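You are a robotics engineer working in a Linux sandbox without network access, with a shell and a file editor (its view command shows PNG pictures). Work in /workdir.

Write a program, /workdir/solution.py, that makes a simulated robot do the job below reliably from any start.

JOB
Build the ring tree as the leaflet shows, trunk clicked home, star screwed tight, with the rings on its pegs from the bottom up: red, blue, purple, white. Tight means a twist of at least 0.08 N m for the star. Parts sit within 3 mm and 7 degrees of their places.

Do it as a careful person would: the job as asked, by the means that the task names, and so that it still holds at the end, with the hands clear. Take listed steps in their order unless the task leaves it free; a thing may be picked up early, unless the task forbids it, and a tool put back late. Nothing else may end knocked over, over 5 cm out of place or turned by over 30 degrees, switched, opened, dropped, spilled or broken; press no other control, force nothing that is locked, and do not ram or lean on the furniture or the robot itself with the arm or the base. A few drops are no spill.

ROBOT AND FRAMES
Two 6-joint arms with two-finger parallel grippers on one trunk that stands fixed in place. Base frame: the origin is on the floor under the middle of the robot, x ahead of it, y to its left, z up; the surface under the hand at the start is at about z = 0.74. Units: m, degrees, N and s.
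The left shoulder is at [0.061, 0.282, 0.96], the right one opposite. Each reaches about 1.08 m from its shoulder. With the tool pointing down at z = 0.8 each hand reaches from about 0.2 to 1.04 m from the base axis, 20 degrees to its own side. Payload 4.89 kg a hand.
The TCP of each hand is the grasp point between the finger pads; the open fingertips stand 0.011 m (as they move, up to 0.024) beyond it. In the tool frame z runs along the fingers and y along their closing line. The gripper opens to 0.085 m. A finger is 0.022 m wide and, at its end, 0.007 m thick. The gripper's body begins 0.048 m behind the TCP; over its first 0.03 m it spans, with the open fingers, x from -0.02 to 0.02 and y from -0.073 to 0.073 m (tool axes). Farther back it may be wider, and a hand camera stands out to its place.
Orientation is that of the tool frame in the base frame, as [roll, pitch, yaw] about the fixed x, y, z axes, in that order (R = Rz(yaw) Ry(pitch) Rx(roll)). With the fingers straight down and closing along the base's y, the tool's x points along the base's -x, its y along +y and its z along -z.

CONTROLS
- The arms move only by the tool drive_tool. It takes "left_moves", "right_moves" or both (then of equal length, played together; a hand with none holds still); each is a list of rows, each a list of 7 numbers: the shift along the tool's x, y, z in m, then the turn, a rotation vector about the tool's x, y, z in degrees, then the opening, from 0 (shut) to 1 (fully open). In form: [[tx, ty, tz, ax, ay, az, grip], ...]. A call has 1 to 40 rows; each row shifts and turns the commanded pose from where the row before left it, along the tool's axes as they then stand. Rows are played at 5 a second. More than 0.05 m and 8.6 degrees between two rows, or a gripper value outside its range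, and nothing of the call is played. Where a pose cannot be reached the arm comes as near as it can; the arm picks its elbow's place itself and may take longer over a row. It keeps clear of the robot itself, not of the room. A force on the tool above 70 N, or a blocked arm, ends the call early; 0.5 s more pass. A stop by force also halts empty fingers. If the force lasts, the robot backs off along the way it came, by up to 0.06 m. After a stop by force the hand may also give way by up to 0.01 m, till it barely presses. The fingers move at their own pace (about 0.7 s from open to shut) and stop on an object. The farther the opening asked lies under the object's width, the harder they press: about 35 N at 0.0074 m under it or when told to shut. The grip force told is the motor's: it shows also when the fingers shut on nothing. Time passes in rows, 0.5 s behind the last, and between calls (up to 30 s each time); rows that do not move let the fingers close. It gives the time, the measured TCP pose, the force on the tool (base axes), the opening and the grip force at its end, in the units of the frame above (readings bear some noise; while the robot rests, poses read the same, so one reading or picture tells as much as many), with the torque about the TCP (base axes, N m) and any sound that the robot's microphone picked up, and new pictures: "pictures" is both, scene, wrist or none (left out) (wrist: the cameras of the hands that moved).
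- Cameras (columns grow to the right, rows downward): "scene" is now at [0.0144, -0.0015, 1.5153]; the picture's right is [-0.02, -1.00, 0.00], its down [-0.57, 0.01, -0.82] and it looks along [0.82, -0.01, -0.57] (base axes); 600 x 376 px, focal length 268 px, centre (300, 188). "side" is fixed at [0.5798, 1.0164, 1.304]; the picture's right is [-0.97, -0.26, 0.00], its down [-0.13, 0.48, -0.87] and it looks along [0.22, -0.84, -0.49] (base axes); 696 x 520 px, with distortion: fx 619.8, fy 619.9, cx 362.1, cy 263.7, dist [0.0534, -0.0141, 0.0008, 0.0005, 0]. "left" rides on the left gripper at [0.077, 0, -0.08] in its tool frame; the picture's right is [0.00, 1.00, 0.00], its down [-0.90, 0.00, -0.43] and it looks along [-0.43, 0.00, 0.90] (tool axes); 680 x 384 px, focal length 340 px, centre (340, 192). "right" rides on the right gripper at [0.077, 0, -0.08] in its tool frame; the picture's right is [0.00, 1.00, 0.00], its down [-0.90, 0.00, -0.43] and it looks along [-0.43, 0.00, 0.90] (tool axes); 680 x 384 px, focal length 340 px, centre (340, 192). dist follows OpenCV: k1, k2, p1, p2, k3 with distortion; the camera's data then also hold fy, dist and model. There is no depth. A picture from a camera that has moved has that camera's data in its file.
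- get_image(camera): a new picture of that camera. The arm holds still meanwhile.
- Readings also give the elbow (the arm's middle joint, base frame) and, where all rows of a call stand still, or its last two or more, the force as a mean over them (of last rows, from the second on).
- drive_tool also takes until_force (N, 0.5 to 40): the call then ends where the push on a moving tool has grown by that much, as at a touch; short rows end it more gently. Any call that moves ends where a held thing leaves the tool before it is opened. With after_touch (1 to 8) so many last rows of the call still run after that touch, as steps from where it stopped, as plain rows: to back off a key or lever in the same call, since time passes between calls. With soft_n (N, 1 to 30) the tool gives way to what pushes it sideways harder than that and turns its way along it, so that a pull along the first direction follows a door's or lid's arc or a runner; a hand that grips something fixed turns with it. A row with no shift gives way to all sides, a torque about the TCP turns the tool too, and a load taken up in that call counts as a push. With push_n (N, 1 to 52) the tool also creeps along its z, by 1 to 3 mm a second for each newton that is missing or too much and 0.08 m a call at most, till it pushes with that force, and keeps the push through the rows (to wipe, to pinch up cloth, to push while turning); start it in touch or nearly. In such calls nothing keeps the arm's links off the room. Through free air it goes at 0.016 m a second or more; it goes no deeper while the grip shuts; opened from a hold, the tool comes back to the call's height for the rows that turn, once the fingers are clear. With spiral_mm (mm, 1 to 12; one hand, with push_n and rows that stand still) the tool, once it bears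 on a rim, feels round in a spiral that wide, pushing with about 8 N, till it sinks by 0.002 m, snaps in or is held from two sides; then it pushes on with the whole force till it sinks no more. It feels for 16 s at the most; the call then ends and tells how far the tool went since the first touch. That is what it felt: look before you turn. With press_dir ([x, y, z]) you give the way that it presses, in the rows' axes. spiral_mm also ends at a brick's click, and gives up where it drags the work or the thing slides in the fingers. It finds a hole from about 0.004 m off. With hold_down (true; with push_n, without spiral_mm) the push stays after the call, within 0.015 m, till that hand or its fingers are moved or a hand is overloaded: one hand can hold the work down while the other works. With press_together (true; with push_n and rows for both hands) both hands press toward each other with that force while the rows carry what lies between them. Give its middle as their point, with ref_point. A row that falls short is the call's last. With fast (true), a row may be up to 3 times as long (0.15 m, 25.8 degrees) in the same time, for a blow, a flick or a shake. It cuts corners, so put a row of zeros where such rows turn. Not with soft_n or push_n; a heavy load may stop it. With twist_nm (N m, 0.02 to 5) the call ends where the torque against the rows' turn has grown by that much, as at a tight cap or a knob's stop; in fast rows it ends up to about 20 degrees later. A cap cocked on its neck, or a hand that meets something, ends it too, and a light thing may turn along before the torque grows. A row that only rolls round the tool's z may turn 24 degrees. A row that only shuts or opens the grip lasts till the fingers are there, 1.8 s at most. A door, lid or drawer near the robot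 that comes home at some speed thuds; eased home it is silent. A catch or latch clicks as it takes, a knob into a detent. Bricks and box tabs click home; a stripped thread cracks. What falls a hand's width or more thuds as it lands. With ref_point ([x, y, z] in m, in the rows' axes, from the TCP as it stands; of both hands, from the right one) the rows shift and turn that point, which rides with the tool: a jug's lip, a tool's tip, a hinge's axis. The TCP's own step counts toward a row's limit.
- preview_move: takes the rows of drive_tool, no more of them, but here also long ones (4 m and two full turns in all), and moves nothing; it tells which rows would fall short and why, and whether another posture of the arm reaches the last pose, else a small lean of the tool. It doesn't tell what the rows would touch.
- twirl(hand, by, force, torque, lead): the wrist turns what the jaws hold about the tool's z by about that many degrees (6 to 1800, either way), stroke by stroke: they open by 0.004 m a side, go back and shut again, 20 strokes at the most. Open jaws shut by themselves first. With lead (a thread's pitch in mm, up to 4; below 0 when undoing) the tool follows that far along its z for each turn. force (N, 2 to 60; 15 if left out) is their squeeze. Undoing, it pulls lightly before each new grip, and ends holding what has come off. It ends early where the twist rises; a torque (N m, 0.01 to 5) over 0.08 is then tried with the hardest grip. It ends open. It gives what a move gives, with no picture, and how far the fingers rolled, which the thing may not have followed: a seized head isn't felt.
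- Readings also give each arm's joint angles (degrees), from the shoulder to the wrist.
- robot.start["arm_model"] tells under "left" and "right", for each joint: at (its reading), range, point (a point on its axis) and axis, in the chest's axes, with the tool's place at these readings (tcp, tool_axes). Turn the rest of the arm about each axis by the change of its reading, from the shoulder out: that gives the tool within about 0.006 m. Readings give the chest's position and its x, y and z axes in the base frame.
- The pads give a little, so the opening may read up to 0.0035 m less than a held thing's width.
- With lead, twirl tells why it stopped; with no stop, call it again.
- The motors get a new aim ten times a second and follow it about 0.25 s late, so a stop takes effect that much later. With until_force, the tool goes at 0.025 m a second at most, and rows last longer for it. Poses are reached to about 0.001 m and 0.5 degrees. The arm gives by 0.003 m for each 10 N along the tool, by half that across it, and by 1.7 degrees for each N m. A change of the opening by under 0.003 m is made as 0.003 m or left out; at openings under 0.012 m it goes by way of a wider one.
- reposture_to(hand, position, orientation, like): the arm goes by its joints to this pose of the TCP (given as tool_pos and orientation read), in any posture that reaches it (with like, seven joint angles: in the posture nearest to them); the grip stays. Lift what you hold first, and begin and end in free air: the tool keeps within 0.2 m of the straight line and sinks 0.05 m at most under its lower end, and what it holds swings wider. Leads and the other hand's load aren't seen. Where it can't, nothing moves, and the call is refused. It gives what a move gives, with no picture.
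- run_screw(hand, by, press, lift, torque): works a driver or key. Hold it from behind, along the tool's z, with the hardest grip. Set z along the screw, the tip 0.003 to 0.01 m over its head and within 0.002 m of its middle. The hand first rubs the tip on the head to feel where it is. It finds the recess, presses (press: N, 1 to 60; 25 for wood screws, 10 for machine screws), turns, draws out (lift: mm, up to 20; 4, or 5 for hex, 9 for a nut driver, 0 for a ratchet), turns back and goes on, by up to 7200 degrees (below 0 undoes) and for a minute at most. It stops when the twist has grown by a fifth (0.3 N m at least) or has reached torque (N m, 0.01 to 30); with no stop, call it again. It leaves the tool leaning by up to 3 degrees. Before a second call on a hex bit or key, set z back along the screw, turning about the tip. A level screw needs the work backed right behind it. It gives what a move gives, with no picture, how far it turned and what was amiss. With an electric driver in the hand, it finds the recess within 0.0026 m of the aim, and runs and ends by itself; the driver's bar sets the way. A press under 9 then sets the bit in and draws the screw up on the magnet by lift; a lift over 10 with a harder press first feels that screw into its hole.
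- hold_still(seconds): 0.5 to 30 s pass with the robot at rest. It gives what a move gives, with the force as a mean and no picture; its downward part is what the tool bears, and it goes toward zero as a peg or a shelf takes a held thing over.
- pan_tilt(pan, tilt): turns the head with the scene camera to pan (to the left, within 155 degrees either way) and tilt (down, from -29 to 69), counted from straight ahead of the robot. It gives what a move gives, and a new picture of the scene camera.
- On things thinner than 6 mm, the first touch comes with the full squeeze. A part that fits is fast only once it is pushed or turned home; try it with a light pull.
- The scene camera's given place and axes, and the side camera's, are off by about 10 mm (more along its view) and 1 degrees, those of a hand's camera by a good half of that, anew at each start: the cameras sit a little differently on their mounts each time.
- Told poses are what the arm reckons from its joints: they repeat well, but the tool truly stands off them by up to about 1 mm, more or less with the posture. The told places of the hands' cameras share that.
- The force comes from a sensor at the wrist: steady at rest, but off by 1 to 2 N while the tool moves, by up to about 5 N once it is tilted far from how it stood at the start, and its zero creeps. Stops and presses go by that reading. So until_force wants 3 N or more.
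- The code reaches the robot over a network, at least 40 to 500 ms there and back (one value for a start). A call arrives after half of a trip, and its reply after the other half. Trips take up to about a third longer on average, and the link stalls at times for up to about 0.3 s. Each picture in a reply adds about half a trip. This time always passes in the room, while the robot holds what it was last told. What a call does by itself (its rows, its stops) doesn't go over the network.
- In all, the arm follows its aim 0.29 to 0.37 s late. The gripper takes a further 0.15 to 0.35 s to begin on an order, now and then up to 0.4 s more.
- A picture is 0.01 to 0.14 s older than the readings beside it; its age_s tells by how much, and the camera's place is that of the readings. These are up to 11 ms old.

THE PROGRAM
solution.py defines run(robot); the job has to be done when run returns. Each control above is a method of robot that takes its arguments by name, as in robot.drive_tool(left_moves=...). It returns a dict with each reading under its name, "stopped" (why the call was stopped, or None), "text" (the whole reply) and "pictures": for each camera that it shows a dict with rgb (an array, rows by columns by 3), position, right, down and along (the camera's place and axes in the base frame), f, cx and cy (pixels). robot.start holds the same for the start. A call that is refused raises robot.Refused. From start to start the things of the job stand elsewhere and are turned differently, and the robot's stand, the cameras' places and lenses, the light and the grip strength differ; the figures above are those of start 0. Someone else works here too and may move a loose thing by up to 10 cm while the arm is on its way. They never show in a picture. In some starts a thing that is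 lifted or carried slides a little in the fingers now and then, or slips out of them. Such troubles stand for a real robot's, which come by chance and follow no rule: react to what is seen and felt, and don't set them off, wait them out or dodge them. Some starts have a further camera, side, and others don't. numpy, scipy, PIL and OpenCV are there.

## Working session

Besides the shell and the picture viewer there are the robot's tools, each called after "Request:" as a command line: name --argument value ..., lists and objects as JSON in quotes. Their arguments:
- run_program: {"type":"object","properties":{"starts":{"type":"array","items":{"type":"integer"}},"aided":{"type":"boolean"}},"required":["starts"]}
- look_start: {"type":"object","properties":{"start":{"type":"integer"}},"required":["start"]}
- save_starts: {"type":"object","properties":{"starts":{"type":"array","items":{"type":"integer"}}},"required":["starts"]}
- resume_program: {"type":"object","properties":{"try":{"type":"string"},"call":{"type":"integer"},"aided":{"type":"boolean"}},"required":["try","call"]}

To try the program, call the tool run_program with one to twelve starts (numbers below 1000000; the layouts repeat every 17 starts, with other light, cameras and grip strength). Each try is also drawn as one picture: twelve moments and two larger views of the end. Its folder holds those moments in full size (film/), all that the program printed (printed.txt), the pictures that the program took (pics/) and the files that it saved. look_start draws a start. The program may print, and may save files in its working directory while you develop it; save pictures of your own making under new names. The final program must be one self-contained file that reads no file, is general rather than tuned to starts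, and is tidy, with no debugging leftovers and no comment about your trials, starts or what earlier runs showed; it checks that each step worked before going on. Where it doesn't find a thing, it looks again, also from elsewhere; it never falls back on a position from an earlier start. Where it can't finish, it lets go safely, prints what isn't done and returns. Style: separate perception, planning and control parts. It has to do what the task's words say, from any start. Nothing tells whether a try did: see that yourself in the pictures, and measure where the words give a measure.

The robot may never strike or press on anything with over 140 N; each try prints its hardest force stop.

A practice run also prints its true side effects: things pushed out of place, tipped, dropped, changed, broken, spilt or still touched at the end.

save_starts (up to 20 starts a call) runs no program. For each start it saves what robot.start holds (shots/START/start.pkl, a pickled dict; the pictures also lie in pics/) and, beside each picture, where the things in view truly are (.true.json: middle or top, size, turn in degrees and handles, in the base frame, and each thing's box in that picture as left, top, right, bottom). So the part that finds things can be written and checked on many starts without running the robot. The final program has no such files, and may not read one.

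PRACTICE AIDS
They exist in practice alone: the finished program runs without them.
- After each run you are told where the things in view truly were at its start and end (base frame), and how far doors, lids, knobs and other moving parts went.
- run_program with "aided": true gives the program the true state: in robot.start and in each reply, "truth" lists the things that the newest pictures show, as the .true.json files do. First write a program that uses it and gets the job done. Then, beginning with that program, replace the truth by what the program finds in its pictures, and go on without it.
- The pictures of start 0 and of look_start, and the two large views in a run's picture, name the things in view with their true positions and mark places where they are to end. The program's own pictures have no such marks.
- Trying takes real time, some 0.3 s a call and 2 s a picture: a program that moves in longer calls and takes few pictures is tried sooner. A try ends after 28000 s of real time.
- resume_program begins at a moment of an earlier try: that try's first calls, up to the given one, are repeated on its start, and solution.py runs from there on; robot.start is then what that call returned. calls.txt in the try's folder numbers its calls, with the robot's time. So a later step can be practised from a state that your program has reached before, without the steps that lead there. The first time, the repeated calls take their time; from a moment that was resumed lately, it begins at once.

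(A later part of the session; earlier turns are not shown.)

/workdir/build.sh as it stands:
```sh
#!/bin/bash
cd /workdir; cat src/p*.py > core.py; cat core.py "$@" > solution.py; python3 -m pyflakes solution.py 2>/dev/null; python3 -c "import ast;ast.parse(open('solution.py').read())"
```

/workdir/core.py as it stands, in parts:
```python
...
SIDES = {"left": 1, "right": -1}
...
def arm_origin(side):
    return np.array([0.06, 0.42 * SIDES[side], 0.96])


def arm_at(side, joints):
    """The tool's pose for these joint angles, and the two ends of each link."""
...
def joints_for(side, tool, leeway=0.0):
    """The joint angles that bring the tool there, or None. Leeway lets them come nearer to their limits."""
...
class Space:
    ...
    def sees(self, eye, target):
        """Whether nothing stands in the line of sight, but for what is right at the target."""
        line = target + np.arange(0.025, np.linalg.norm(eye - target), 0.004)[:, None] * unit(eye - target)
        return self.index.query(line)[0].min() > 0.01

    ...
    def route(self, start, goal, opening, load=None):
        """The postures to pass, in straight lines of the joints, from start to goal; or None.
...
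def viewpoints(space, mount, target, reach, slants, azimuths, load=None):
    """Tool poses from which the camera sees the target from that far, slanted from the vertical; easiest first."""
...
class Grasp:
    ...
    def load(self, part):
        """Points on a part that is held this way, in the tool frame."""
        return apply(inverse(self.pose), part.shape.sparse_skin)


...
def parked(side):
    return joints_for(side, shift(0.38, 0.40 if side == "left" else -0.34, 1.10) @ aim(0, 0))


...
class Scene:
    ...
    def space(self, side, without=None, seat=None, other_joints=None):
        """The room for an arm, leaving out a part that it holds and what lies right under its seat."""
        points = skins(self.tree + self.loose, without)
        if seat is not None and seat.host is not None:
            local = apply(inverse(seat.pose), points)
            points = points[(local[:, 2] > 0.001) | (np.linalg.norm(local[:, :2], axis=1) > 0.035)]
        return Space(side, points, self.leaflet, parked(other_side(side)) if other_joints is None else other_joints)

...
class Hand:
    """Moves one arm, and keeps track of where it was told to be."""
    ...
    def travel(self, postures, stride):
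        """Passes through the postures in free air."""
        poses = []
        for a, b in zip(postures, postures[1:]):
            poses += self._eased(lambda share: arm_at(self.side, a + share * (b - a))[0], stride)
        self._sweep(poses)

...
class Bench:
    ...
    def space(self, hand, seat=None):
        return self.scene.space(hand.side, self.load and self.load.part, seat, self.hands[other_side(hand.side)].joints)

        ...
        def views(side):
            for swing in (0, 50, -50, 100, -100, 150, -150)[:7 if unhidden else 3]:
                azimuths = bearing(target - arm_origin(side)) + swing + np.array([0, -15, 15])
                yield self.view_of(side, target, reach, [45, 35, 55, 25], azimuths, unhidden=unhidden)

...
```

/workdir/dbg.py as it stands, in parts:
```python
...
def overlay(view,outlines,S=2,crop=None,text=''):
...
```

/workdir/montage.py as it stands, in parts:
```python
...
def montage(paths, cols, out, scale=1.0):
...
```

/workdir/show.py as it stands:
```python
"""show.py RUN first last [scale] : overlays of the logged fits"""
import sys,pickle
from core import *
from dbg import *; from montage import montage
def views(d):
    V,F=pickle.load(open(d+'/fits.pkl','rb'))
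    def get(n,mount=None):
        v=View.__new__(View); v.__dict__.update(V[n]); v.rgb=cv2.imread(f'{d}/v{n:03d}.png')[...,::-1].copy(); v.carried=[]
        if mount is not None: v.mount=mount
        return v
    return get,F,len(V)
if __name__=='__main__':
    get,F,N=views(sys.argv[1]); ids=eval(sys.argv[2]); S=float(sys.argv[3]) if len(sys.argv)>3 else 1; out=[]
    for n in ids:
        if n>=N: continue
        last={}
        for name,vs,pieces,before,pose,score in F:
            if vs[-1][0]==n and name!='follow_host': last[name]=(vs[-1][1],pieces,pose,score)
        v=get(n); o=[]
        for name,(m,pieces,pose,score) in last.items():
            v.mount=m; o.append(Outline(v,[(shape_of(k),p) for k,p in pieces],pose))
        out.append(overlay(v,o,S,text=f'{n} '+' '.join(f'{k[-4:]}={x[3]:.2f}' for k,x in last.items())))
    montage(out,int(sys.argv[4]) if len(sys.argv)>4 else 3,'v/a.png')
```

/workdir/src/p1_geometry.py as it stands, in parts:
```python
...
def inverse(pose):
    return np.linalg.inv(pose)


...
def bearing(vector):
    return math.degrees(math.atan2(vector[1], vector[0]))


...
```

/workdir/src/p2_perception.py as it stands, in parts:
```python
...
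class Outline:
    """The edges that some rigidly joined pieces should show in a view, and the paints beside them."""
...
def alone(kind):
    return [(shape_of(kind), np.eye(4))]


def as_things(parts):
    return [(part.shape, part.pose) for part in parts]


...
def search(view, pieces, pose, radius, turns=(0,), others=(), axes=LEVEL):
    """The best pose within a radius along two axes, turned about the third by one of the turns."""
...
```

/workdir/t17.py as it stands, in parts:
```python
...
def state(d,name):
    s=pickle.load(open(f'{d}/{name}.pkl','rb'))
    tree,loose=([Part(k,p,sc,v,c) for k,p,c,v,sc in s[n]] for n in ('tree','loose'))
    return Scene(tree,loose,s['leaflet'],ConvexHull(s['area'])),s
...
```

Request:
run_program --starts '[68,72,74,75,76,77,80,82,83,84]'

```text
start 68: the program ran to its end; ended at 1759 s after 678 calls; force stops 0; side effects: none; picture: runs/029_start68/film.png
truly, at the start (base frame, m): tree base middle [0.78, 0.178, 0.765], turned -85.0 degrees; wooden bead middle [0.911, 0.078, 0.753], turned -81.0 degrees; longest bough middle [0.747, 0.473, 0.757], turned 63.0 degrees; red ring middle [0.845, -0.06, 0.745], turned 49.0 degrees; red ring middle [0.834, 0.014, 0.745], turned -19.0 degrees; wooden bead middle [0.741, -0.111, 0.753], turned -74.0 degrees; long bough middle [0.94, 0.244, 0.757], turned 62.0 degrees; blue ring middle [0.649, 0.047, 0.745], turned 132.0 degrees; blue ring middle [0.923, -0.11, 0.745], turned -24.0 degrees; wooden bead middle [0.657, 0.146, 0.753], turned 13.0 degrees; medium bough middle [0.607, 0.441, 0.757], turned -108.0 degrees; purple ring middle [0.593, 0.113, 0.745], turned 79.0 degrees; purple ring middle [0.701, -0.312, 0.745], turned -128.0 degrees; wooden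 bead middle [0.751, -0.041, 0.753], turned 137.0 degrees; short bough middle [0.892, 0.45, 0.757], turned 104.0 degrees; white ring middle [0.805, -0.112, 0.745], turned -6.0 degrees
truly, at the end (base frame, m): tree base middle [0.781, 0.176, 0.765], turned -87.0 degrees; wooden bead middle [0.781, 0.177, 0.841], turned -104.0 degrees; longest bough middle [0.781, 0.177, 0.833], turned -88.0 degrees; red ring middle [0.785, 0.079, 0.833], turned 52.0 degrees; red ring middle [0.777, 0.275, 0.833], turned -78.0 degrees; wooden bead middle [0.781, 0.177, 0.917], turned -57.0 degrees; long bough middle [0.78, 0.177, 0.871], turned 3.0 degrees; blue ring middle [0.704, 0.173, 0.871], turned 134.0 degrees; blue ring middle [0.859, 0.18, 0.871], turned 32.0 degrees; wooden bead middle [0.781, 0.176, 0.803], turned 20.0 degrees; medium bough middle [0.781, 0.177, 0.909], turned 93.0 degrees; purple ring middle [0.784, 0.119, 0.909], turned 32.0 degrees; purple ring middle [0.779, 0.234, 0.909], turned -118.0 degrees; wooden bead middle [0.781, 0.176, 0.879], turned 142.0 degrees; short bough middle [0.78, 0.176, 0.947], turned -177.0 degrees; white ring middle [0.743, 0.174, 0.947], turned 13.0 degrees
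The ring tree is built, its trunk clicked home and its star tight.

start 72: the program ran to its end; ended at 1650 s after 638 calls; force stops 0; side effects: none; picture: runs/029_start72/film.png
truly, at the start (base frame, m): tree base middle [0.723, 0.181, 0.765], turned 136.0 degrees; wooden bead middle [0.74, -0.099, 0.753], turned -78.0 degrees; longest bough middle [0.687, 0.444, 0.757], turned -87.0 degrees; red ring middle [0.749, 0.003, 0.745], turned -75.0 degrees; red ring middle [0.836, 0.011, 0.745], turned 29.0 degrees; wooden bead middle [0.66, -0.089, 0.753], turned -126.0 degrees; long bough middle [0.917, 0.48, 0.757], turned 90.0 degrees; blue ring middle [0.887, 0.03, 0.745], turned 130.0 degrees; blue ring middle [0.948, -0.081, 0.745], turned 17.0 degrees; wooden bead middle [0.909, -0.2, 0.753], turned -102.0 degrees; medium bough middle [0.565, 0.189, 0.757], turned 105.0 degrees; purple ring middle [0.585, 0.073, 0.745], turned 87.0 degrees; purple ring middle [0.671, -0.25, 0.745], turned -160.0 degrees; wooden bead middle [0.592, -0.119, 0.753], turned 82.0 degrees; short bough middle [0.784, 0.466, 0.757], turned -82.0 degrees; white ring middle [0.923, 0.143, 0.745], turned 175.0 degrees
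truly, at the end (base frame, m): tree base middle [0.722, 0.181, 0.765], turned 136.0 degrees; wooden bead middle [0.723, 0.181, 0.841], turned 104.0 degrees; longest bough middle [0.723, 0.181, 0.833], turned -134.0 degrees; red ring middle [0.792, 0.251, 0.833], turned -58.0 degrees; red ring middle [0.655, 0.111, 0.833], turned 44.0 degrees; wooden bead middle [0.723, 0.181, 0.803], turned -104.0 degrees; long bough middle [0.722, 0.18, 0.871], turned 136.0 degrees; blue ring middle [0.667, 0.234, 0.871], turned 114.0 degrees; blue ring middle [0.777, 0.125, 0.871], turned 61.0 degrees; wooden bead middle [0.722, 0.181, 0.955], turned -120.0 degrees; medium bough middle [0.722, 0.181, 0.909], turned 46.0 degrees; purple ring middle [0.683, 0.141, 0.909], turned 117.0 degrees; purple ring middle [0.763, 0.223, 0.909], turned -85.0 degrees; wooden bead middle [0.722, 0.18, 0.879], turned 85.0 degrees; short bough middle [0.722, 0.18, 0.947], turned 136.0 degrees; white ring middle [0.696, 0.207, 0.947], turned -125.0 degrees
The ring tree is built, its trunk clicked home and its star tight.

start 74: the program ran to its end; ended at 1379 s after 520 calls; force stops 0; side effects: none; picture: runs/029_start74/film.png
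truly, at the start (base frame, m): tree base middle [0.768, 0.21, 0.765], turned 78.0 degrees; wooden bead middle [0.837, 0.012, 0.753], turned -60.0 degrees; longest bough middle [0.699, 0.464, 0.757], turned -91.0 degrees; red ring middle [0.815, 0.067, 0.745], turned 5.0 degrees; red ring middle [0.93, 0.009, 0.745], turned -170.0 degrees; wooden bead middle [0.738, 0.075, 0.753], turned 31.0 degrees; long bough middle [0.868, 0.466, 0.757], turned -82.0 degrees; blue ring middle [0.716, -0.231, 0.745], turned -47.0 degrees; blue ring middle [0.838, -0.038, 0.745], turned -89.0 degrees; wooden bead middle [0.554, 0.132, 0.753], turned 81.0 degrees; medium bough middle [0.591, 0.445, 0.757], turned -139.0 degrees; purple ring middle [0.923, -0.056, 0.745], turned 128.0 degrees; purple ring middle [0.775, 0.011, 0.745], turned 2.0 degrees; wooden bead middle [0.693, -0.074, 0.753], turned -28.0 degrees; short bough middle [0.974, 0.421, 0.757], turned 124.0 degrees; white ring middle [0.673, 0.065, 0.745], turned 169.0 degrees
truly, at the end (base frame, m): tree base middle [0.768, 0.21, 0.765], turned 78.0 degrees; wooden bead middle [0.768, 0.211, 0.841], turned -56.0 degrees; longest bough middle [0.768, 0.21, 0.833], turned -102.0 degrees; red ring middle [0.789, 0.307, 0.833], turned 3.0 degrees; red ring middle [0.747, 0.114, 0.833], turned -146.0 degrees; wooden bead middle [0.767, 0.21, 0.803], turned 43.0 degrees; long bough middle [0.767, 0.211, 0.871], turned 168.0 degrees; blue ring middle [0.845, 0.194, 0.871], turned 2.0 degrees; blue ring middle [0.691, 0.227, 0.871], turned -87.0 degrees; wooden bead middle [0.768, 0.21, 0.879], turned 76.0 degrees; medium bough middle [0.768, 0.211, 0.909], turned -102.0 degrees; purple ring middle [0.779, 0.269,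 0.909], turned 72.0 degrees; purple ring middle [0.756, 0.154, 0.909], turned 22.0 degrees; wooden bead middle [0.768, 0.21, 0.917], turned -12.0 degrees; short bough middle [0.767, 0.21, 0.947], turned 168.0 degrees; white ring middle [0.804, 0.202, 0.947], turned 167.0 degrees
The ring tree is built, its trunk clicked home and its star tight.

start 75: the program ran to its end; ended at 1638 s after 564 calls; force stops 0; side effects: none; picture: runs/029_start75/film.png
truly, at the start (base frame, m): tree base middle [0.943, -0.006, 0.765], turned 94.0 degrees; wooden bead middle [0.591, 0.385, 0.753], turned -177.0 degrees; longest bough middle [0.741, 0.532, 0.757], turned -99.0 degrees; red ring middle [0.773, 0.202, 0.745], turned 151.0 degrees; red ring middle [0.814, 0.151, 0.745], turned 149.0 degrees; wooden bead middle [0.785, 0.05, 0.753], turned 126.0 degrees; long bough middle [0.902, 0.535, 0.757], turned 85.0 degrees; blue ring middle [0.832, -0.143, 0.745], turned 151.0 degrees; blue ring middle [0.915, 0.308, 0.745], turned 72.0 degrees; wooden bead middle [0.644, 0.191, 0.753], turned 49.0 degrees; medium bough middle [0.784, 0.326, 0.757], turned 32.0 degrees; purple ring middle [0.655, 0.354, 0.745], turned 122.0 degrees; purple ring middle [0.619, -0.182, 0.745], turned 17.0 degrees; wooden bead middle [0.703, 0.198, 0.753], turned -106.0 degrees; short bough middle [0.82, 0.584, 0.757], turned -76.0 degrees; white ring middle [0.971, 0.378, 0.745], turned -101.0 degrees
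truly, at the end (base frame, m): tree base middle [0.753, -0.052, 0.765], turned 94.0 degrees; wooden bead middle [0.754, -0.052, 0.955], turned 154.0 degrees; longest bough middle [0.753, -0.053, 0.833], turned 94.0 degrees; red ring middle [0.761, -0.151, 0.833], turned 125.0 degrees; red ring middle [0.748, 0.045, 0.833], turned 137.0 degrees; wooden bead middle [0.754, -0.053, 0.803], turned 153.0 degrees; long bough middle [0.754, -0.052, 0.871], turned 4.0 degrees; blue ring middle [0.676, -0.058, 0.871], turned -160.0 degrees; blue ring middle [0.832, -0.047, 0.871], turned 47.0 degrees; wooden bead middle [0.752, -0.053, 0.917], turned 21.0 degrees; medium bough middle [0.754, -0.052, 0.909], turned -86.0 degrees; purple ring middle [0.751, 0.005, 0.909], turned 66.0 degrees; purple ring middle [0.757, -0.11, 0.909], turned 65.0 degrees; wooden bead middle [0.753, -0.053, 0.879], turned -117.0 degrees; short bough middle [0.754, -0.053, 0.947], turned -176.0 degrees; white ring middle [0.716, -0.055, 0.947], turned -125.0 degrees
The ring tree is built, its trunk clicked home and its star tight.

start 76: the program ran to its end; ended at 1342 s after 541 calls; force stops 0; side effects: none; picture: runs/029_start76/film.png
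truly, at the start (base frame, m): tree base middle [0.868, 0.207, 0.765], turned -174.0 degrees; wooden bead middle [0.607, 0.32, 0.753], turned 107.0 degrees; longest bough middle [0.72, 0.486, 0.757], turned 94.0 degrees; red ring middle [0.593, 0.238, 0.745], turned 59.0 degrees; red ring middle [0.909, -0.081, 0.745], turned 125.0 degrees; wooden bead middle [0.778, 0.027, 0.753], turned 26.0 degrees; long bough middle [0.897, 0.46, 0.757], turned 100.0 degrees; blue ring middle [0.674, 0.015, 0.745], turned 70.0 degrees; blue ring middle [0.587, -0.016, 0.745], turned -112.0 degrees; wooden bead middle [0.678, -0.037, 0.753], turned -134.0 degrees; medium bough middle [0.636, 0.543, 0.757], turned -87.0 degrees; purple ring middle [0.865, 0.048, 0.745], turned 177.0 degrees; purple ring middle [0.722, 0.078, 0.745], turned 63.0 degrees; wooden bead middle [0.774, -0.085, 0.753], turned 107.0 degrees; short bough middle [0.82, 0.402, 0.757], turned 80.0 degrees; white ring middle [0.721, 0.128, 0.745], turned -150.0 degrees
truly, at the end (base frame, m): tree base middle [0.823, 0.206, 0.765], turned -174.0 degrees; wooden bead middle [0.823, 0.207, 0.879], turned 95.0 degrees; longest bough middle [0.823, 0.206, 0.833], turned -84.0 degrees; red ring middle [0.812, 0.302, 0.833], turned 49.0 degrees; red ring middle [0.833, 0.107, 0.833], turned 131.0 degrees; wooden bead middle [0.822, 0.206, 0.803], turned 35.0 degrees; long bough middle [0.823, 0.207, 0.871], turned 6.0 degrees; blue ring middle [0.747, 0.198, 0.871], turned 107.0 degrees; blue ring middle [0.902, 0.215, 0.871], turned -115.0 degrees; wooden bead middle [0.822, 0.206, 0.917], turned -114.0 degrees; medium bough middle [0.823, 0.206, 0.909], turned 96.0 degrees; purple ring middle [0.818, 0.263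, 0.909], turned 95.0 degrees; purple ring middle [0.83, 0.147, 0.909], turned 36.0 degrees; wooden bead middle [0.822, 0.206, 0.955], turned 127.0 degrees; short bough middle [0.823, 0.206, 0.947], turned -173.0 degrees; white ring middle [0.861, 0.21, 0.947], turned -142.0 degrees
The ring tree is built, its trunk clicked home and its star tight.

start 77: the program ran to its end; ended at 1452 s after 517 calls; force stops 0; side effects: none; picture: runs/029_start77/film.png
truly, at the start (base frame, m): tree base middle [0.656, 0.22, 0.765], turned -158.0 degrees; wooden bead middle [0.889, 0.307, 0.753], turned -17.0 degrees; longest bough middle [1.013, 0.524, 0.757], turned -94.0 degrees; red ring middle [0.743, -0.041, 0.745], turned 10.0 degrees; red ring middle [0.919, -0.128, 0.745], turned 18.0 degrees; wooden bead middle [0.936, 0.068, 0.753], turned 142.0 degrees; long bough middle [0.947, 0.392, 0.757], turned -88.0 degrees; blue ring middle [0.807, 0.054, 0.745], turned -175.0 degrees; blue ring middle [0.833, 0.198, 0.745], turned -111.0 degrees; wooden bead middle [0.989, 0.043, 0.753], turned 180.0 degrees; medium bough middle [0.82, 0.546, 0.757], turned -28.0 degrees; purple ring middle [0.979, 0.142, 0.745], turned 161.0 degrees; purple ring middle [0.82, 0.13, 0.745], turned 163.0 degrees; wooden bead middle [0.914, -0.053, 0.753], turned 34.0 degrees; short bough middle [0.663, 0.404, 0.757], turned -57.0 degrees; white ring middle [0.882, 0.069, 0.745], turned 138.0 degrees
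truly, at the end (base frame, m): tree base middle [0.656, 0.22, 0.765], turned -159.0 degrees; wooden bead middle [0.655, 0.22, 0.803], turned -19.0 degrees; longest bough middle [0.656, 0.22, 0.833], turned -69.0 degrees; red ring middle [0.62, 0.311, 0.833], turned 52.0 degrees; red ring middle [0.692, 0.128, 0.833], turned 36.0 degrees; wooden bead middle [0.655, 0.22, 0.841], turned 161.0 degrees; long bough middle [0.656, 0.22, 0.871], turned 21.0 degrees; blue ring middle [0.73, 0.248, 0.871], turned -100.0 degrees; blue ring middle [0.584, 0.192, 0.871], turned 134.0 degrees; wooden bead middle [0.655, 0.22, 0.917], turned -145.0 degrees; medium bough middle [0.656, 0.22, 0.909], turned -69.0 degrees; purple ring middle [0.636, 0.274, 0.909], turned 172.0 degrees; purple ring middle [0.677, 0.166, 0.909], turned 141.0 degrees; wooden bead middle [0.655, 0.22, 0.879], turned 62.0 degrees; short bough middle [0.656, 0.22, 0.947], turned 21.0 degrees; white ring middle [0.691, 0.234, 0.947], turned -159.0 degrees
The ring tree is built, its trunk clicked home and its star tight.

start 80: the program ran to its end; ended at 1689 s after 653 calls; force stops 0; side effects: none; picture: runs/029_start80/film.png
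truly, at the start (base frame, m): tree base middle [0.904, 0.14, 0.765], turned 29.0 degrees; wooden bead middle [0.581, 0.016, 0.753], turned -122.0 degrees; longest bough middle [0.752, 0.508, 0.757], turned -124.0 degrees; red ring middle [0.717, -0.09, 0.745], turned 98.0 degrees; red ring middle [0.863, 0.004, 0.745], turned -156.0 degrees; wooden bead middle [0.685, 0.188, 0.753], turned 167.0 degrees; long bough middle [0.88, 0.408, 0.757], turned 100.0 degrees; blue ring middle [0.798, -0.266, 0.745], turned 77.0 degrees; blue ring middle [0.808, -0.005, 0.745], turned -148.0 degrees; wooden bead middle [0.71, -0.149, 0.753], turned -127.0 degrees; medium bough middle [0.717, 0.318, 0.757], turned 38.0 degrees; purple ring middle [1.005, -0.11, 0.745], turned 161.0 degrees; purple ring middle [0.708, -0.246, 0.745], turned 53.0 degrees; wooden bead middle [0.569, 0.202, 0.753], turned -110.0 degrees; short bough middle [0.966, 0.423, 0.757], turned 73.0 degrees; white ring middle [0.955, -0.101, 0.745], turned 162.0 degrees
truly, at the end (base frame, m): tree base middle [0.808, 0.159, 0.765], turned 29.0 degrees; wooden bead middle [0.808, 0.158, 0.917], turned -105.0 degrees; longest bough middle [0.808, 0.159, 0.833], turned 119.0 degrees; red ring middle [0.857, 0.073, 0.833], turned 119.0 degrees; red ring middle [0.759, 0.244, 0.833], turned -150.0 degrees; wooden bead middle [0.807, 0.159, 0.803], turned 161.0 degrees; long bough middle [0.807, 0.159, 0.871], turned -153.0 degrees; blue ring middle [0.876, 0.194, 0.871], turned 44.0 degrees; blue ring middle [0.738, 0.124, 0.871], turned -137.0 degrees; wooden bead middle [0.807, 0.16, 0.955], turned -91.0 degrees; medium bough middle [0.808, 0.159, 0.909], turned -61.0 degrees; purple ring middle [0.836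, 0.109, 0.909], turned -157.0 degrees; purple ring middle [0.78, 0.209, 0.909], turned 15.0 degrees; wooden bead middle [0.809, 0.159, 0.879], turned -130.0 degrees; short bough middle [0.808, 0.159, 0.947], turned 30.0 degrees; white ring middle [0.774, 0.14, 0.947], turned 174.0 degrees
The ring tree is built, its trunk clicked home and its star tight.

start 82: the program ran to its end; ended at 1564 s after 546 calls; force stops 0; side effects: none; picture: runs/029_start82/film.png
truly, at the start (base frame, m): tree base middle [0.902, 0.104, 0.765], turned 87.0 degrees; wooden bead middle [0.608, 0.118, 0.753], turned 69.0 degrees; longest bough middle [0.766, 0.423, 0.757], turned 95.0 degrees; red ring middle [0.704, -0.231, 0.745], turned 69.0 degrees; red ring middle [0.883, -0.247, 0.745], turned 60.0 degrees; wooden bead middle [0.8, 0.257, 0.753], turned 29.0 degrees; long bough middle [0.938, 0.311, 0.757], turned -108.0 degrees; blue ring middle [0.702, 0.048, 0.745], turned 22.0 degrees; blue ring middle [0.824, -0.115, 0.745], turned -152.0 degrees; wooden bead middle [0.723, -0.154, 0.753], turned 110.0 degrees; medium bough middle [0.623, 0.271, 0.757], turned 84.0 degrees; purple ring middle [0.724, 0.1, 0.745], turned 81.0 degrees; purple ring middle [0.96, -0.087, 0.745], turned -12.0 degrees; wooden bead middle [0.658, 0.103, 0.753], turned 2.0 degrees; short bough middle [0.845, 0.358, 0.757], turned -74.0 degrees; white ring middle [0.798, 0.019, 0.745], turned 80.0 degrees
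truly, at the end (base frame, m): tree base middle [0.802, 0.146, 0.765], turned 86.0 degrees; wooden bead middle [0.801, 0.145, 0.879], turned 64.0 degrees; longest bough middle [0.803, 0.146, 0.833], turned -94.0 degrees; red ring middle [0.81, 0.243, 0.833], turned 85.0 degrees; red ring middle [0.797, 0.048, 0.833], turned 86.0 degrees; wooden bead middle [0.803, 0.146, 0.803], turned 53.0 degrees; long bough middle [0.803, 0.146, 0.871], turned 176.0 degrees; blue ring middle [0.726, 0.151, 0.871], turned 28.0 degrees; blue ring middle [0.882, 0.14, 0.871], turned -168.0 degrees; wooden bead middle [0.801, 0.146, 0.917], turned 116.0 degrees; medium bough middle [0.802, 0.146, 0.909], turned -94.0 degrees; purple ring middle [0.799, 0.088, 0.909], turned 27.0 degrees; purple ring middle [0.805, 0.203, 0.909], turned -92.0 degrees; wooden bead middle [0.802, 0.146, 0.841], turned 11.0 degrees; short bough middle [0.803, 0.145, 0.947], turned -4.0 degrees; white ring middle [0.842, 0.142, 0.947], turned -4.0 degrees
The ring tree is built, its trunk clicked home and its star tight.

start 83: the program ran to its end; ended at 1702 s after 698 calls; force stops 0; side effects: none; picture: runs/029_start83/film.png
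truly, at the start (base frame, m): tree base middle [0.84, 0.214, 0.765], turned 168.0 degrees; wooden bead middle [0.818, 0.358, 0.753], turned 23.0 degrees; longest bough middle [0.787, 0.576, 0.757], turned -112.0 degrees; red ring middle [0.993, 0.261, 0.745], turned -171.0 degrees; red ring middle [0.861, 0.079, 0.745], turned 133.0 degrees; wooden bead middle [0.629, 0.111, 0.753], turned 49.0 degrees; long bough middle [1.031, 0.57, 0.757], turned -45.0 degrees; blue ring middle [0.797, -0.258, 0.745], turned -146.0 degrees; blue ring middle [0.698, 0.12, 0.745], turned 146.0 degrees; wooden bead middle [0.796, 0.063, 0.753], turned 152.0 degrees; medium bough middle [0.607, 0.397, 0.757], turned 71.0 degrees; purple ring middle [0.624, 0.058, 0.745], turned 6.0 degrees; purple ring middle [0.901, -0.069, 0.745], turned 154.0 degrees; wooden bead middle [0.965, 0.003, 0.753], turned -127.0 degrees; short bough middle [0.953, 0.353, 0.757], turned -173.0 degrees; white ring middle [0.662, 0.287, 0.745], turned -6.0 degrees
truly, at the end (base frame, m): tree base middle [0.84, 0.213, 0.765], turned 168.0 degrees; wooden bead middle [0.839, 0.213, 0.803], turned 10.0 degrees; longest bough middle [0.84, 0.214, 0.833], turned 78.0 degrees; red ring middle [0.862, 0.309, 0.833], turned -125.0 degrees; red ring middle [0.819, 0.118, 0.833], turned 77.0 degrees; wooden bead middle [0.839, 0.213, 0.879], turned 50.0 degrees; long bough middle [0.84, 0.213, 0.871], turned -12.0 degrees; blue ring middle [0.918, 0.197, 0.871], turned -81.0 degrees; blue ring middle [0.765, 0.229, 0.871], turned 149.0 degrees; wooden bead middle [0.839, 0.213, 0.841], turned 138.0 degrees; medium bough middle [0.84, 0.213, 0.909], turned -102.0 degrees; purple ring middle [0.828, 0.157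, 0.909], turned 70.0 degrees; purple ring middle [0.85, 0.27, 0.909], turned 112.0 degrees; wooden bead middle [0.839, 0.213, 0.917], turned -115.0 degrees; short bough middle [0.84, 0.214, 0.947], turned 168.0 degrees; white ring middle [0.878, 0.206, 0.947], turned -11.0 degrees
Stopped because a move of the left hand was stopped: the arm fell short. Not done:

start 84: the program ran to its end; ended at 1301 s after 509 calls; force stops 0; side effects: none; picture: runs/029_start84/film.png
truly, at the start (base frame, m): tree base middle [0.847, 0.301, 0.765], turned -92.0 degrees; wooden bead middle [0.97, 0.324, 0.753], turned 69.0 degrees; longest bough middle [0.763, 0.554, 0.757], turned -77.0 degrees; red ring middle [0.675, 0.151, 0.745], turned -115.0 degrees; red ring middle [0.952, 0.183, 0.745], turned 62.0 degrees; wooden bead middle [0.731, 0.183, 0.753], turned -135.0 degrees; long bough middle [0.966, 0.542, 0.757], turned -112.0 degrees; blue ring middle [0.848, 0.03, 0.745], turned -102.0 degrees; blue ring middle [0.883, 0.08, 0.745], turned 106.0 degrees; wooden bead middle [0.633, -0.023, 0.753], turned -4.0 degrees; medium bough middle [0.654, 0.6, 0.757], turned -75.0 degrees; purple ring middle [0.994, 0.256, 0.745], turned 82.0 degrees; purple ring middle [0.637, 0.062, 0.745], turned -7.0 degrees; wooden bead middle [0.889, 0.192, 0.753], turned -24.0 degrees; short bough middle [0.85, 0.631, 0.757], turned -79.0 degrees; white ring middle [0.625, 0.197, 0.745], turned -23.0 degrees
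truly, at the end (base frame, m): tree base middle [0.847, 0.301, 0.765], turned -92.0 degrees; wooden bead middle [0.847, 0.301, 0.841], turned 133.0 degrees; longest bough middle [0.848, 0.301, 0.833], turned 87.0 degrees; red ring middle [0.843, 0.203, 0.833], turned -117.0 degrees; red ring middle [0.853, 0.399, 0.833], turned 58.0 degrees; wooden bead middle [0.847, 0.301, 0.879], turned -138.0 degrees; long bough middle [0.847, 0.301, 0.871], turned 178.0 degrees; blue ring middle [0.925, 0.298, 0.871], turned -63.0 degrees; blue ring middle [0.769, 0.305, 0.871], turned 121.0 degrees; wooden bead middle [0.846, 0.301, 0.917], turned 18.0 degrees; medium bough middle [0.848, 0.301, 0.909], turned 88.0 degrees; purple ring middle [0.851, 0.358, 0.909], turned 65.0 degrees; purple ring middle [0.845, 0.244, 0.909], turned -61.0 degrees; wooden bead middle [0.847, 0.3, 0.803], turned -20.0 degrees; short bough middle [0.848, 0.302, 0.947], turned 178.0 degrees; white ring middle [0.811, 0.303, 0.947], turned -3.0 degrees
The ring tree is built, its trunk clicked home and its star tight.
```

```bash
cd /workdir; cat > sumup.py <<'E'
import sys,glob,re
for d in sorted(glob.glob('runs/%s_*'%sys.argv[1]),key=lambda d:int(d.split('start')[1])):
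    try: L=open(d+'/log.txt').read().split('\n')
    except FileNotFoundError: continue
    out=[]
    for l in L:
        t=l[:6].strip()
        if 'TROUBLE' in l: out.append(t+' '+l.split('TROUBLE ')[1].replace('a move of the ','').replace(' was stopped','').replace('stopped in ','')[:70])
        if 'DRAG' in l: out.append(t+' DRAG')
        if 'thud' in l: out.append(t+' thud')
        m=re.search(r'follow_tree.*sc (\S+) .* n (\d+) d\(mm\)=\[(.*?)\] r=\[(.*?)\]',l)
        if m and int(m[2])>=30 and (max(abs(float(x)) for x in m[3].split())>2.5 or abs(float(m[4].split()[2]))>1.5): out.append(t+' TREE[%s|%s]'%(m[3],m[4].split()[2]))
    print(d[5:],'; '.join(out))
E
python3 sumup.py 029; tail -60 runs/029_start83/log.txt | cut -c1-200 | head -40
```

```text
029_start68 532.8 left hand: row 6 (left hand): the held thing left the tool; the comman; 702.2 thud; 702.2 left hand: row 7 (left hand): the held thing left the tool; the comman; 1307.4 the star can't be put down the way it is held; 1402.4 right hand: row 18 (right hand): the held thing left the tool; the com
029_start72 118.6 right hand: row 6 (right hand): the held thing left the tool; the comm; 486.2 thud; 486.2 left hand: row 7 (left hand): the held thing left the tool; the comman; 1282.9 right hand: row 24 (right hand): the held thing left the tool; the com
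029_start74 
029_start75 
029_start76 
029_start77 
029_start80 818.9 thud; 818.9 left hand: row 14 (left hand): the held thing left the tool; the comma; 1504.8 left hand was refused: row 1 steps farther than a row can; nothing mov
029_start82 
029_start83 127.4 the tree isn't where it was; 1440.8 left hand: the arm fell short; 1491.5 left hand: the arm fell short; 1542.5 left hand: the arm fell short; 1593.6 left hand: the arm fell short; 1644.4 left hand: the arm fell short; 1695.6 left hand: the arm fell short; 1695.6 left hand: the arm fell short
029_start84 
1587.0    presence ring v185 0.79 [0.  0.1 3.1 0.1]
1587.0    presence ring v185 0.00 [0. 0. 0. 0.]
1587.0    presence ring v186 0.23 [0. 0. 0. 0.]
1587.0    presence ring v187 0.70 [0. 0. 0. 0.]
1593.6    play l 25 {} stop: the arm fell short off [-16.5  12.2 116.3] z 0.3829 F [-0.9  0.2 -0.1] Tz -0.080 j6 -117 w 0.085 
1593.6 TROUBLE a move of the left hand was stopped: the arm fell short
1593.6 SURVEY call 647 doubted []
1600.1    look l v188 call 649 d(mm)=[0.4 0.4 0.1] r=[ 0.1 -0.2 -0.1] re [1.  1.1 0.8] w 0.085
1602.5    look l v189 call 651 d(mm)=[ 0.5  0.1 -0.3] r=[-0.1  0.   0. ] re [0.7 1.  0.7] w 0.085
1606.2    look l v190 call 653 d(mm)=[ 0.   0.1 -0.4] r=[ 0.1 -0.   0.1] re [0.8 1.2 0.6] w 0.085
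1608.8    look l v191 call 655 d(mm)=[0.5 0.4 0.3] r=[ 0.   0.1 -0. ] re [0.8 1.  0.5] w 0.085
1616.2    look r v192 call 658 d(mm)=[-1.4 -0.6  0.8] r=[ 0.1 -0.1  0.1] re [ 1.7 -0.7 -0.4] w 0.0846
1618.6    look r v193 call 660 d(mm)=[0.7 0.5 0.2] r=[ 0.3 -0.   0.1] re [ 1.3 -1.1 -0.5] w 0.0846
1621.6    look r v194 call 662 d(mm)=[0.3 0.3 0.7] r=[-0.1  0.1  0.2] re [ 1.1 -0.7 -0.4] w 0.0846
1624.0    look r v195 call 664 d(mm)=[-0.3  0.6 -0.1] r=[-0.1 -0.  -0.2] re [ 1.6 -0.8 -0.5] w 0.0846
1624.0    follow_tree base v [191, 190] sc 0.79 sn 0.63 n 196 d(mm)=[ 0.1 -0.2 -0. ] r=[ 0.  -0.   0.1]
1624.0 SURVEYED missing {}
1631.9    look l v196 call 667 d(mm)=[-0.6 -0.1  0.3] r=[-0.  -0.   0.1] re [0.8 0.8 0.8] w 0.085
1633.9    look l v197 call 669 d(mm)=[-0.1  0.   0.1] r=[ 0.   0.  -0.2] re [0.8 0.8 0.9] w 0.085
1637.9    look l v198 call 671 d(mm)=[-0.1  0.3 -0.3] r=[ 0.1 -0.1  0.1] re [0.7 0.7 1. ] w 0.085
1637.9    follow_tree base v [196, 197, 198] sc 0.75 sn 0.54 n 177 d(mm)=[-0.2  0.3  0. ] r=[-0. -0. -0.]
1637.9    presence ring v196 0.70 [1.4 0.  0.  0. ]
1637.9    presence ring v196 0.65 [1.4 0.  0.  0. ]
1637.9    presence ring v196 0.80 [0.  0.7 0.  0.6]
1637.9    presence ring v196 0.37 [0.  0.3 0.  0.1]
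1637.9    presence ring v196 0.76 [0.  0.  3.  0.1]
1637.9    presence ring v196 0.79 [0.  0.1 3.2 0. ]
1637.9    presence ring v196 0.00 [0. 0. 0. 0.]
1637.9    presence ring v197 0.22 [0. 0. 0. 0.]
1637.9    presence ring v198 0.62 [0. 0. 0. 0.]
1644.4    play l 25 {} stop: the arm fell short off [-16.6  11.7 116.9] z 0.3834 F [-0.1  0.2 -0.5] Tz 0.050 j6 -116 w 0.085 
1644.4 TROUBLE a move of the left hand was stopped: the arm fell short
1644.4 SURVEY call 672 doubted []
1652.0    look l v199 call 674 d(mm)=[ 0.1 -0.2  0.2] r=[ 0.   0.1 -0. ] re [0.6 0.9 0.8] w 0.085
1654.5    look l v200 call 676 d(mm)=[-0.6  1.3  0.2] r=[-0.2  0.1  0.3] re [0.7 1.1 0.5] w 0.085
1658.1    look l v201 call 678 d(mm)=[-0.9 -0.4  0.3] r=[ 0.1  0.1 -0.1] re [1.1 1.  0.7] w 0.085
1660.4    look l v202 call 680 d(mm)=[ 0.7  0.  -1.1] r=[-0.1 -0.   0.2] re [1.3 0.9 0.7] w 0.085
1667.5    look r v203 call 683 d(mm)=[0.1 0.1 0. ] r=[-0.3 -0.  -0.1] re [ 1.4 -0.6 -0.9] w 0.0846
1670.0    look r v204 call 685 d(mm)=[-0.1  0.2  0. ] r=[0.2 0.  0. ] re [ 1.4 -1.  -0.4] w 0.0846
1672.6    look r v205 call 687 d(mm)=[ 0.3 -0.3  0. ] r=[ 0.3 -0.2 -0.1] re [ 1.4 -0.8 -0.5] w 0.0846
```

```bash
cd /workdir; awk '$1>=1490 && $1<=1512' runs/029_start80/log.txt | cut -c1-230; echo; awk '$1>=60 && $1<=175' runs/029_start83/log.txt | cut -c1-260; echo;  awk '$1>=1285 && $1<=1330' runs/029_start68/log.txt | cut -c1-200
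```

```text
1494.5    play l 2 {} stop: None off [-0.1  0.1  0.2] z 0.3008 F [ 1.4  0.8 -1.3] Tz 0.020 j6 90 w 0.0101 
1502.5    play l 36 {'push_n': 4, 'twist_nm': 0.1} stop: None off [ 0.2 -2.4 -0.5] z 0.3001 F [-0.8 -2.2  5.2] Tz 0.030 j6 -90 w 0.0101 
1504.8    play l 2 {} stop: None off [ 0.  -0.1  0. ] z 0.3001 F [ 0.9  0.8 -0.8] Tz 0.000 j6 -90 w 0.0694 
1504.8 TROUBLE a move of the left hand was refused: row 1 steps farther than a row can; nothing moved
1506.1    play l 2 {} stop: None off [0. 0. 0.] z 0.3001 F [ 1.1  0.8 -0.7] Tz 0.010 j6 -90 w 0.0694 
1508.2 SURVEY call 580 doubted []

  65.0    look l v10 call 25 d(mm)=[-0.1 -0.3  1.5] r=[ 0.3 -0.3  0.1] re [0.9 0.5 0.4] w 0.085
  67.6    look l v11 call 27 d(mm)=[ 0.3  0.8 -0.4] r=[-0.3  0.4 -0.4] re [1.  0.9 0.8] w 0.085
  67.6 FOUND v [0, 1, 2, 3, 10, 11, 4, 5, 6, 7, 8, 9] 21 short bough 0.951 0.353 s0.90; bead 0.963 0.004 s0.87; long bough 1.029 0.569 s0.85; bead 0.794 0.064 s0.85; bead 0.816 0.358 s0.85; top bough 0.645 0.593 s0.84; longest bough 0.786 0.576 s0.82; bead 0.7
  67.6 PICK trunk [ 0.601 -0.087] left tilt 68 cam low at [-0.022 -0.     0.096] cost 0.6 to base call 27
 102.0    look l v12 call 29 d(mm)=[0.2 0.4 0.7] r=[ 0.1  0.1 -0. ] re [0.8 0.5 0.2] w 0.0316
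 102.0    locate trunk v [12] sc 0.94 sn 1.02 n 122 d(mm)=[ 0.6 -1.5  0.1] r=[-0. -0.  0.]
 106.4    play l 11 {'until_force': 6.0} stop: None off [-0.4  0.5  0.8] z 0.0296 F [ 0.  -0.6  0.8] Tz 0.010 j6 -39 w 0.0316 
 106.4    look l v13 call 31 d(mm)=[-0.1 -0.1  0.4] r=[ 0.1 -0.2  0.1] re [0.5 1.  0.5] w 0.0316
 106.4    presence trunk v13 0.88 
 108.2    play l 2 {} stop: None off [0.1 0.  0. ] z 0.0293 F [ 0.1 -0.3  0.5] Tz 0.020 j6 -39 w 0.014 
 114.7    look l v14 call 35 d(mm)=[ 0.5  0.8 -1.6] r=[-0.1  0.3 -0.1] re [0.7 1.  0.8] w 0.014
 114.7    follow_load trunk v [14] sc 0.61 sn 0.72 n 67 d(mm)=[0.2 0.1 0. ] r=[-0.  -0.1 -0. ]
 114.7    follow_tree base v [14] sc 0.78 sn 0.76 n 195 d(mm)=[ 0.7 -1.  -0.4] r=[0. 0. 0.]
 119.0    look l v15 call 37 d(mm)=[ 0.1 -0.3 -0. ] r=[-0.1 -0.2  0.3] re [0.6 0.9 1.3] w 0.014
 119.0    follow_load trunk v [15] sc 0.87 sn 0.93 n 66 d(mm)=[ 0.1 -0.   0.2] r=[-0.  -0.1  0. ]
 119.0    follow_tree base v [15] sc 0.00 sn 0.00 n 0 d(mm)=[0. 0. 0.] r=[0. 0. 0.]
 121.0    look l v16 call 39 d(mm)=[ 0.6 -0.5  0.5] r=[-0.2  0.2 -0.2] re [0.2 1.3 1. ] w 0.014
 121.0    follow_load trunk v [16] sc 0.88 sn 0.94 n 66 d(mm)=[ 0.1 -0.   0.1] r=[-0.  -0.1  0. ]
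 123.5    look l v17 call 41 d(mm)=[-0.3  0.2 -0.6] r=[ 0.3 -0.1  0.2] re [0.4 0.9 0.8] w 0.014
 123.5    follow_load trunk v [17] sc 0.80 sn 0.93 n 66 d(mm)=[0.1 0.  0. ] r=[-0.  -0.1 -0. ]
 123.5    follow_tree base v [16, 17] sc 0.00 sn 0.00 n 0 d(mm)=[0. 0. 0.] r=[0. 0. 0.]
 127.4    look l v18 call 44 d(mm)=[ 0.1 -0.3 -0.2] r=[-0.2 -0.  -0.2] re [0.5 1.  0.9] w 0.014
 127.4    follow_load trunk v [18] sc 0.81 sn 0.92 n 66 d(mm)=[ 0.1 -0.1 -0. ] r=[-0. -0.  0.]
 127.4    follow_tree base v [15, 18] sc 0.11 sn 0.46 n 51 d(mm)=[-0.6 -0.3 -0.8] r=[ 0.  0. -0.]
 127.4 TROUBLE the tree isn't where it was
 127.4    look l v19 call 45 d(mm)=[-0.  -0.   0.1] r=[ 0. -0. -0.] re [0.5 1.1 0.8] w 0.014
 127.4    follow_load trunk v [19] sc 0.82 sn 0.92 n 66 d(mm)=[ 0.1 -0.   0. ] r=[-0. -0.  0.]
 134.7    look l v20 call 47 d(mm)=[-0.1 -0.4 -0.6] r=[ 0.2 -0.1 -0.1] re [0.6 1.2 0.7] w 0.014
 134.7    follow_load trunk v [20] sc 0.93 sn 1.01 n 66 d(mm)=[-0.   0.  -0.1] r=[ 0. -0. -0.]
 137.0    look l v21 call 49 d(mm)=[-0.2  0.1  0.1] r=[ 0.   0.3 -0.1] re [0.8 0.9 0.6] w 0.014
 137.0    follow_load trunk v [21] sc 0.94 sn 0.79 n 66 d(mm)=[-0.  0. -0.] r=[ 0. -0. -0.]
 140.3    play l 11 {'until_force': 6.0} stop: None off [1.2 0.1 0.8] z 0.0290 F [-0.5 -1.2  2.8] Tz -0.050 j6 25 w 0.014 
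 141.9    play l 2 {} stop: None off [ 1.3  0.2 -0.2] z 0.0280 F [ 0.1 -1.4  0.3] Tz -0.080 j6 24 w 0.032 
 144.1 SURVEY call 52 doubted ['trunk']
 149.7    look l v22 call 54 d(mm)=[-0.  -0.1 -0.1] r=[ 0. -0. -0.] re [0.8 1.1 0.7] w 0.085
 152.1    look l v23 call 56 d(mm)=[0.2 0.7 0. ] r=[0.3 0.2 0.3] re [0.7 1.  0.9] w 0.085
 155.1    look l v24 call 58 d(mm)=[-0.6  0.1  0.4] r=[-0.1  0.1 -0. ] re [0.6 1.2 0.9] w 0.085
 157.4    look l v25 call 60 d(mm)=[0.2 0.5 0.2] r=[ 0.1 -0.  -0.1] re [0.9 0.9 0.6] w 0.085
 164.6    look r v26 call 63 d(mm)=[0.6 0.8 1.5] r=[ 0.3  0.1 -0.1] re [ 1.6 -0.7 -0.5] w 0.085
 167.1    look r v27 call 65 d(mm)=[-0.2  0.   0.2] r=[-0.1 -0.2 -0. ] re [ 1.3 -1.  -0.5] w 0.085
 169.8    look r v28 call 67 d(mm)=[0.4 0.  0.3] r=[-0.1  0.  -0.2] re [ 1.3 -0.9 -0.5] w 0.085
 172.2    look r v29 call 69 d(mm)=[-0.2 -0.9 -0. ] r=[0.2 0.  0.1] re [ 1.3 -0.9 -0.6] w 0.085
 172.2    follow_tree base v [25, 24] sc 0.88 sn 0.80 n 280 d(mm)=[ 0.1  0.  -0.5] r=[ 0.  0. -0.]

1290.5    look r v151 call 498 d(mm)=[ 0.4 -1.1 -0.2] r=[-0.2 -0.2 -0.2] re [ 0.7 -0.4 -0.4] w 0.066
1290.5    locate star v [151] sc 0.46 sn 0.44 n 132 d(mm)=[ 0.3 -1.1  0.4] r=[ 0.   0.  -1.5]
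1294.9    play r 11 {'until_force': 6.0} stop: None off [ 0.1  0.  -0.4] z 0.0277 F [-0.1  0.1  1.6] Tz 0.030 j6 -129 w 0.066 
1294.9    look r v152 call 500 d(mm)=[-0.1  0.1 -0.5] r=[0.2 0.3 0.3] re [ 0.9 -0.4 -0.3] w 0.066
1294.9    presence star v152 0.38 
1297.2    play r 2 {} stop: None off [-0.1  0.   0.1] z 0.0277 F [-0.6 -0.1  1.8] Tz 0.010 j6 -129 w 0.0324 
1304.9    look r v153 call 504 d(mm)=[0.4 1.2 0.4] r=[ 0.  -0.1 -0.3] re [ 0.7 -0.7 -0.6] w 0.0324
1304.9    follow_load star v [153] sc 0.24 sn 0.23 n 125 d(mm)=[ 0.  -0.2  0.1] r=[ 0.  0. -0.]
1307.4    look r v154 call 506 d(mm)=[-0.5 -0.5 -0.2] r=[-0.  -0.   0.1] re [ 0.6 -0.3 -0.9] w 0.0316
1307.4    follow_load star v [154] sc 0.65 sn 0.58 n 126 d(mm)=[-0.   6.  -9.1] r=[10.4 -0.   0. ]
1307.4 TROUBLE the star can't be put down the way it is held
1307.4    look r v155 call 507 d(mm)=[-0.   0.1  0.1] r=[-0.  0.  0.] re [ 0.6 -0.4 -1. ] w 0.0316
1307.4    follow_load star v [155] sc 0.00 sn 0.02 n 126 d(mm)=[-0.  0. -0.] r=[-0. -0.  0.]
1319.5    look r v156 call 510 d(mm)=[ 0.  -0.1 -0.4] r=[-0.   0.2 -0.1] re [ 0.6 -0.6 -0.2] w 0.0268
1319.5    follow_load star v [156] sc -0.03 sn 0.01 n 108 d(mm)=[ 0.  0. -0.] r=[-0.  0. -0.]
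1322.0    look r v157 call 512 d(mm)=[ 0.3 -0.2  0.2] r=[ 0.  -0.1 -0.1] re [ 0.4 -0.5 -0.3] w 0.0268
1322.0    follow_load star v [157] sc -0.02 sn 0.01 n 108 d(mm)=[ 0. -0. -0.] r=[-0.  0. -0.]
1325.5    play r 11 {'until_force': 6.0} stop: None off [ 0.5  0.1 -0.4] z 0.0243 F [-0.3 -0.2  1.3] Tz 0.030 j6 163 w 0.0268 
1327.5    play r 2 {} stop: None off [ 0.5  0.1 -0.4] z 0.0243 F [-0.3 -0.3  2. ] Tz 0.020 j6 163 w 0.0664 
1329.6 SURVEY call 515 doubted ['star']
```

```bash
cd /workdir; cat > t35.py <<'E'
from t17 import *
d='runs/029_start83'; get,F,N=views(d); sc,s=state(d,'s672')
part=[p for p in sc.tree if p.colour=='white'][0]
sp=sc.space('left'); sp.floor+=.05; target=part.middle; side='left'
print(target, joints_for('left',get(198).tool,18))
for swing in (0,50,-50):
    az=bearing(target-arm_origin(side))+swing+np.array([0,-15,15])
    T=viewpoints(sp,s['mounts']['left'],target,.22,[45,35,55,25],az); T=[t for t in T if sp.sees((t@s['mounts']['left'])[:3,3],target)]
    if T:
        print(swing,T[0][:3,3],joints_for('left',T[0])); 
        for j in sc.space('left').route(joints_for('left',get(198).tool,18),joints_for('left',T[0]),.085): print('   ',j,arm_at('left',j)[0][:3,3])
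out=[overlay(get(n),[Outline(get(n),alone('ring'),part.pose,as_things([p for p in sc.tree if p is not part]))],1) for n in (196,197,198)]
montage(out,3,'v/a.png')
E
python3 t35.py; python3 -c "
import pickle,glob
s=pickle.load(open(sorted(glob.glob('/workdir/shots/*/start.pkl'))[0],'rb'))
for j in s['arm_model']['left']['joints'] if isinstance(s['arm_model']['left'],dict) and 'joints' in s['arm_model']['left'] else s['arm_model']['left']: print(j)"
```

```text
[0.877 0.205 0.946] [ -1.988  26.762  68.125 101.35   83.258 -51.385]
50 [0.815 0.139 1.007] [  25.367   45.868   70.379  141.265  147.343 -118.619]
    [ -1.988  26.762  68.125 101.35   83.258 -51.385] [0.774 0.282 1.079]
    [  25.504   37.167   66.978  128.969  147.4   -118.389] [0.796 0.146 1.127]
    [  25.367   45.868   70.379  141.265  147.343 -118.619] [0.815 0.139 1.007]
-50 [0.866 0.295 1.007] [-16.112  43.773  64.33   96.439  29.954  76.98 ]
    [ -1.988  26.762  68.125 101.35   83.258 -51.385] [0.774 0.282 1.079]
    [-9.05  34.201 60.574 92.174 56.606 12.797] [0.813 0.269 1.073]
    [-16.112  43.773  64.33   96.439  29.954  76.98 ] [0.866 0.295 1.007]
at
range
point
axis
slides
tcp
tool_axes
```

View /workdir/v/a.png

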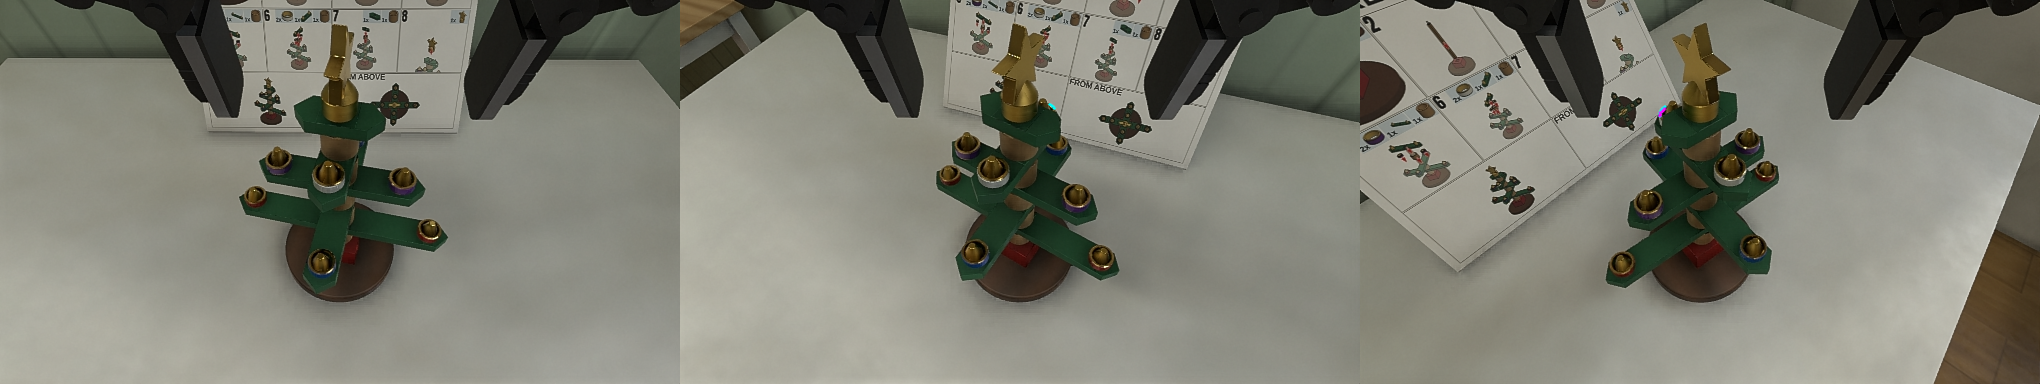

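```bash
cd /workdir; cat > dev_prev.py <<'E'


def run(robot):
    import pickle
    rng = np.random.default_rng(1); out = []
    for side in SIDES:
        hand = Hand(robot, side)
        home = np.array([10, 25, 75, 110, 90, 0.0])
        hand.travel([hand.joints, home], 0.045)
        for k in range(170):
            j = home + rng.uniform(-1, 1, 6) * (0, 0, 10, 0, 0, 0)
            j[3] = rng.uniform(40, 200); j[5] = rng.uniform(-168, 168)
            j[4] = rng.uniform(120, 158) if k % 5 else rng.uniform(22, 45)
            if k == 0: j = np.array([25.367, 45.868, 70.379, 141.265, 147.343, -118.619])
            rows, pose = [], hand.pose
            for s in np.linspace(0, 1, 13)[1:]:
                f = arm_at(side, home + s * (j - home))[0]; st, pose = inverse(pose) @ f, f
                rows.append([*map(float, st[:3, 3]), *map(float, Rotation.from_matrix(st[:3, :3]).as_rotvec(degrees=True)), 1.0])
            try: r = robot.preview_move(**{side + "_moves": rows}); t = {a: b for a, b in r.items() if a != "pictures"}
            except robot.Refused as e: t = {"text": "REFUSED " + str(e)}
            out.append((side, j, t))
        hand.travel([home, parked(side)], 0.045)
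    pickle.dump(out, open("prev.pkl", "wb"))
E
./build.sh dev_prev.py
```

```text
(no output)
```

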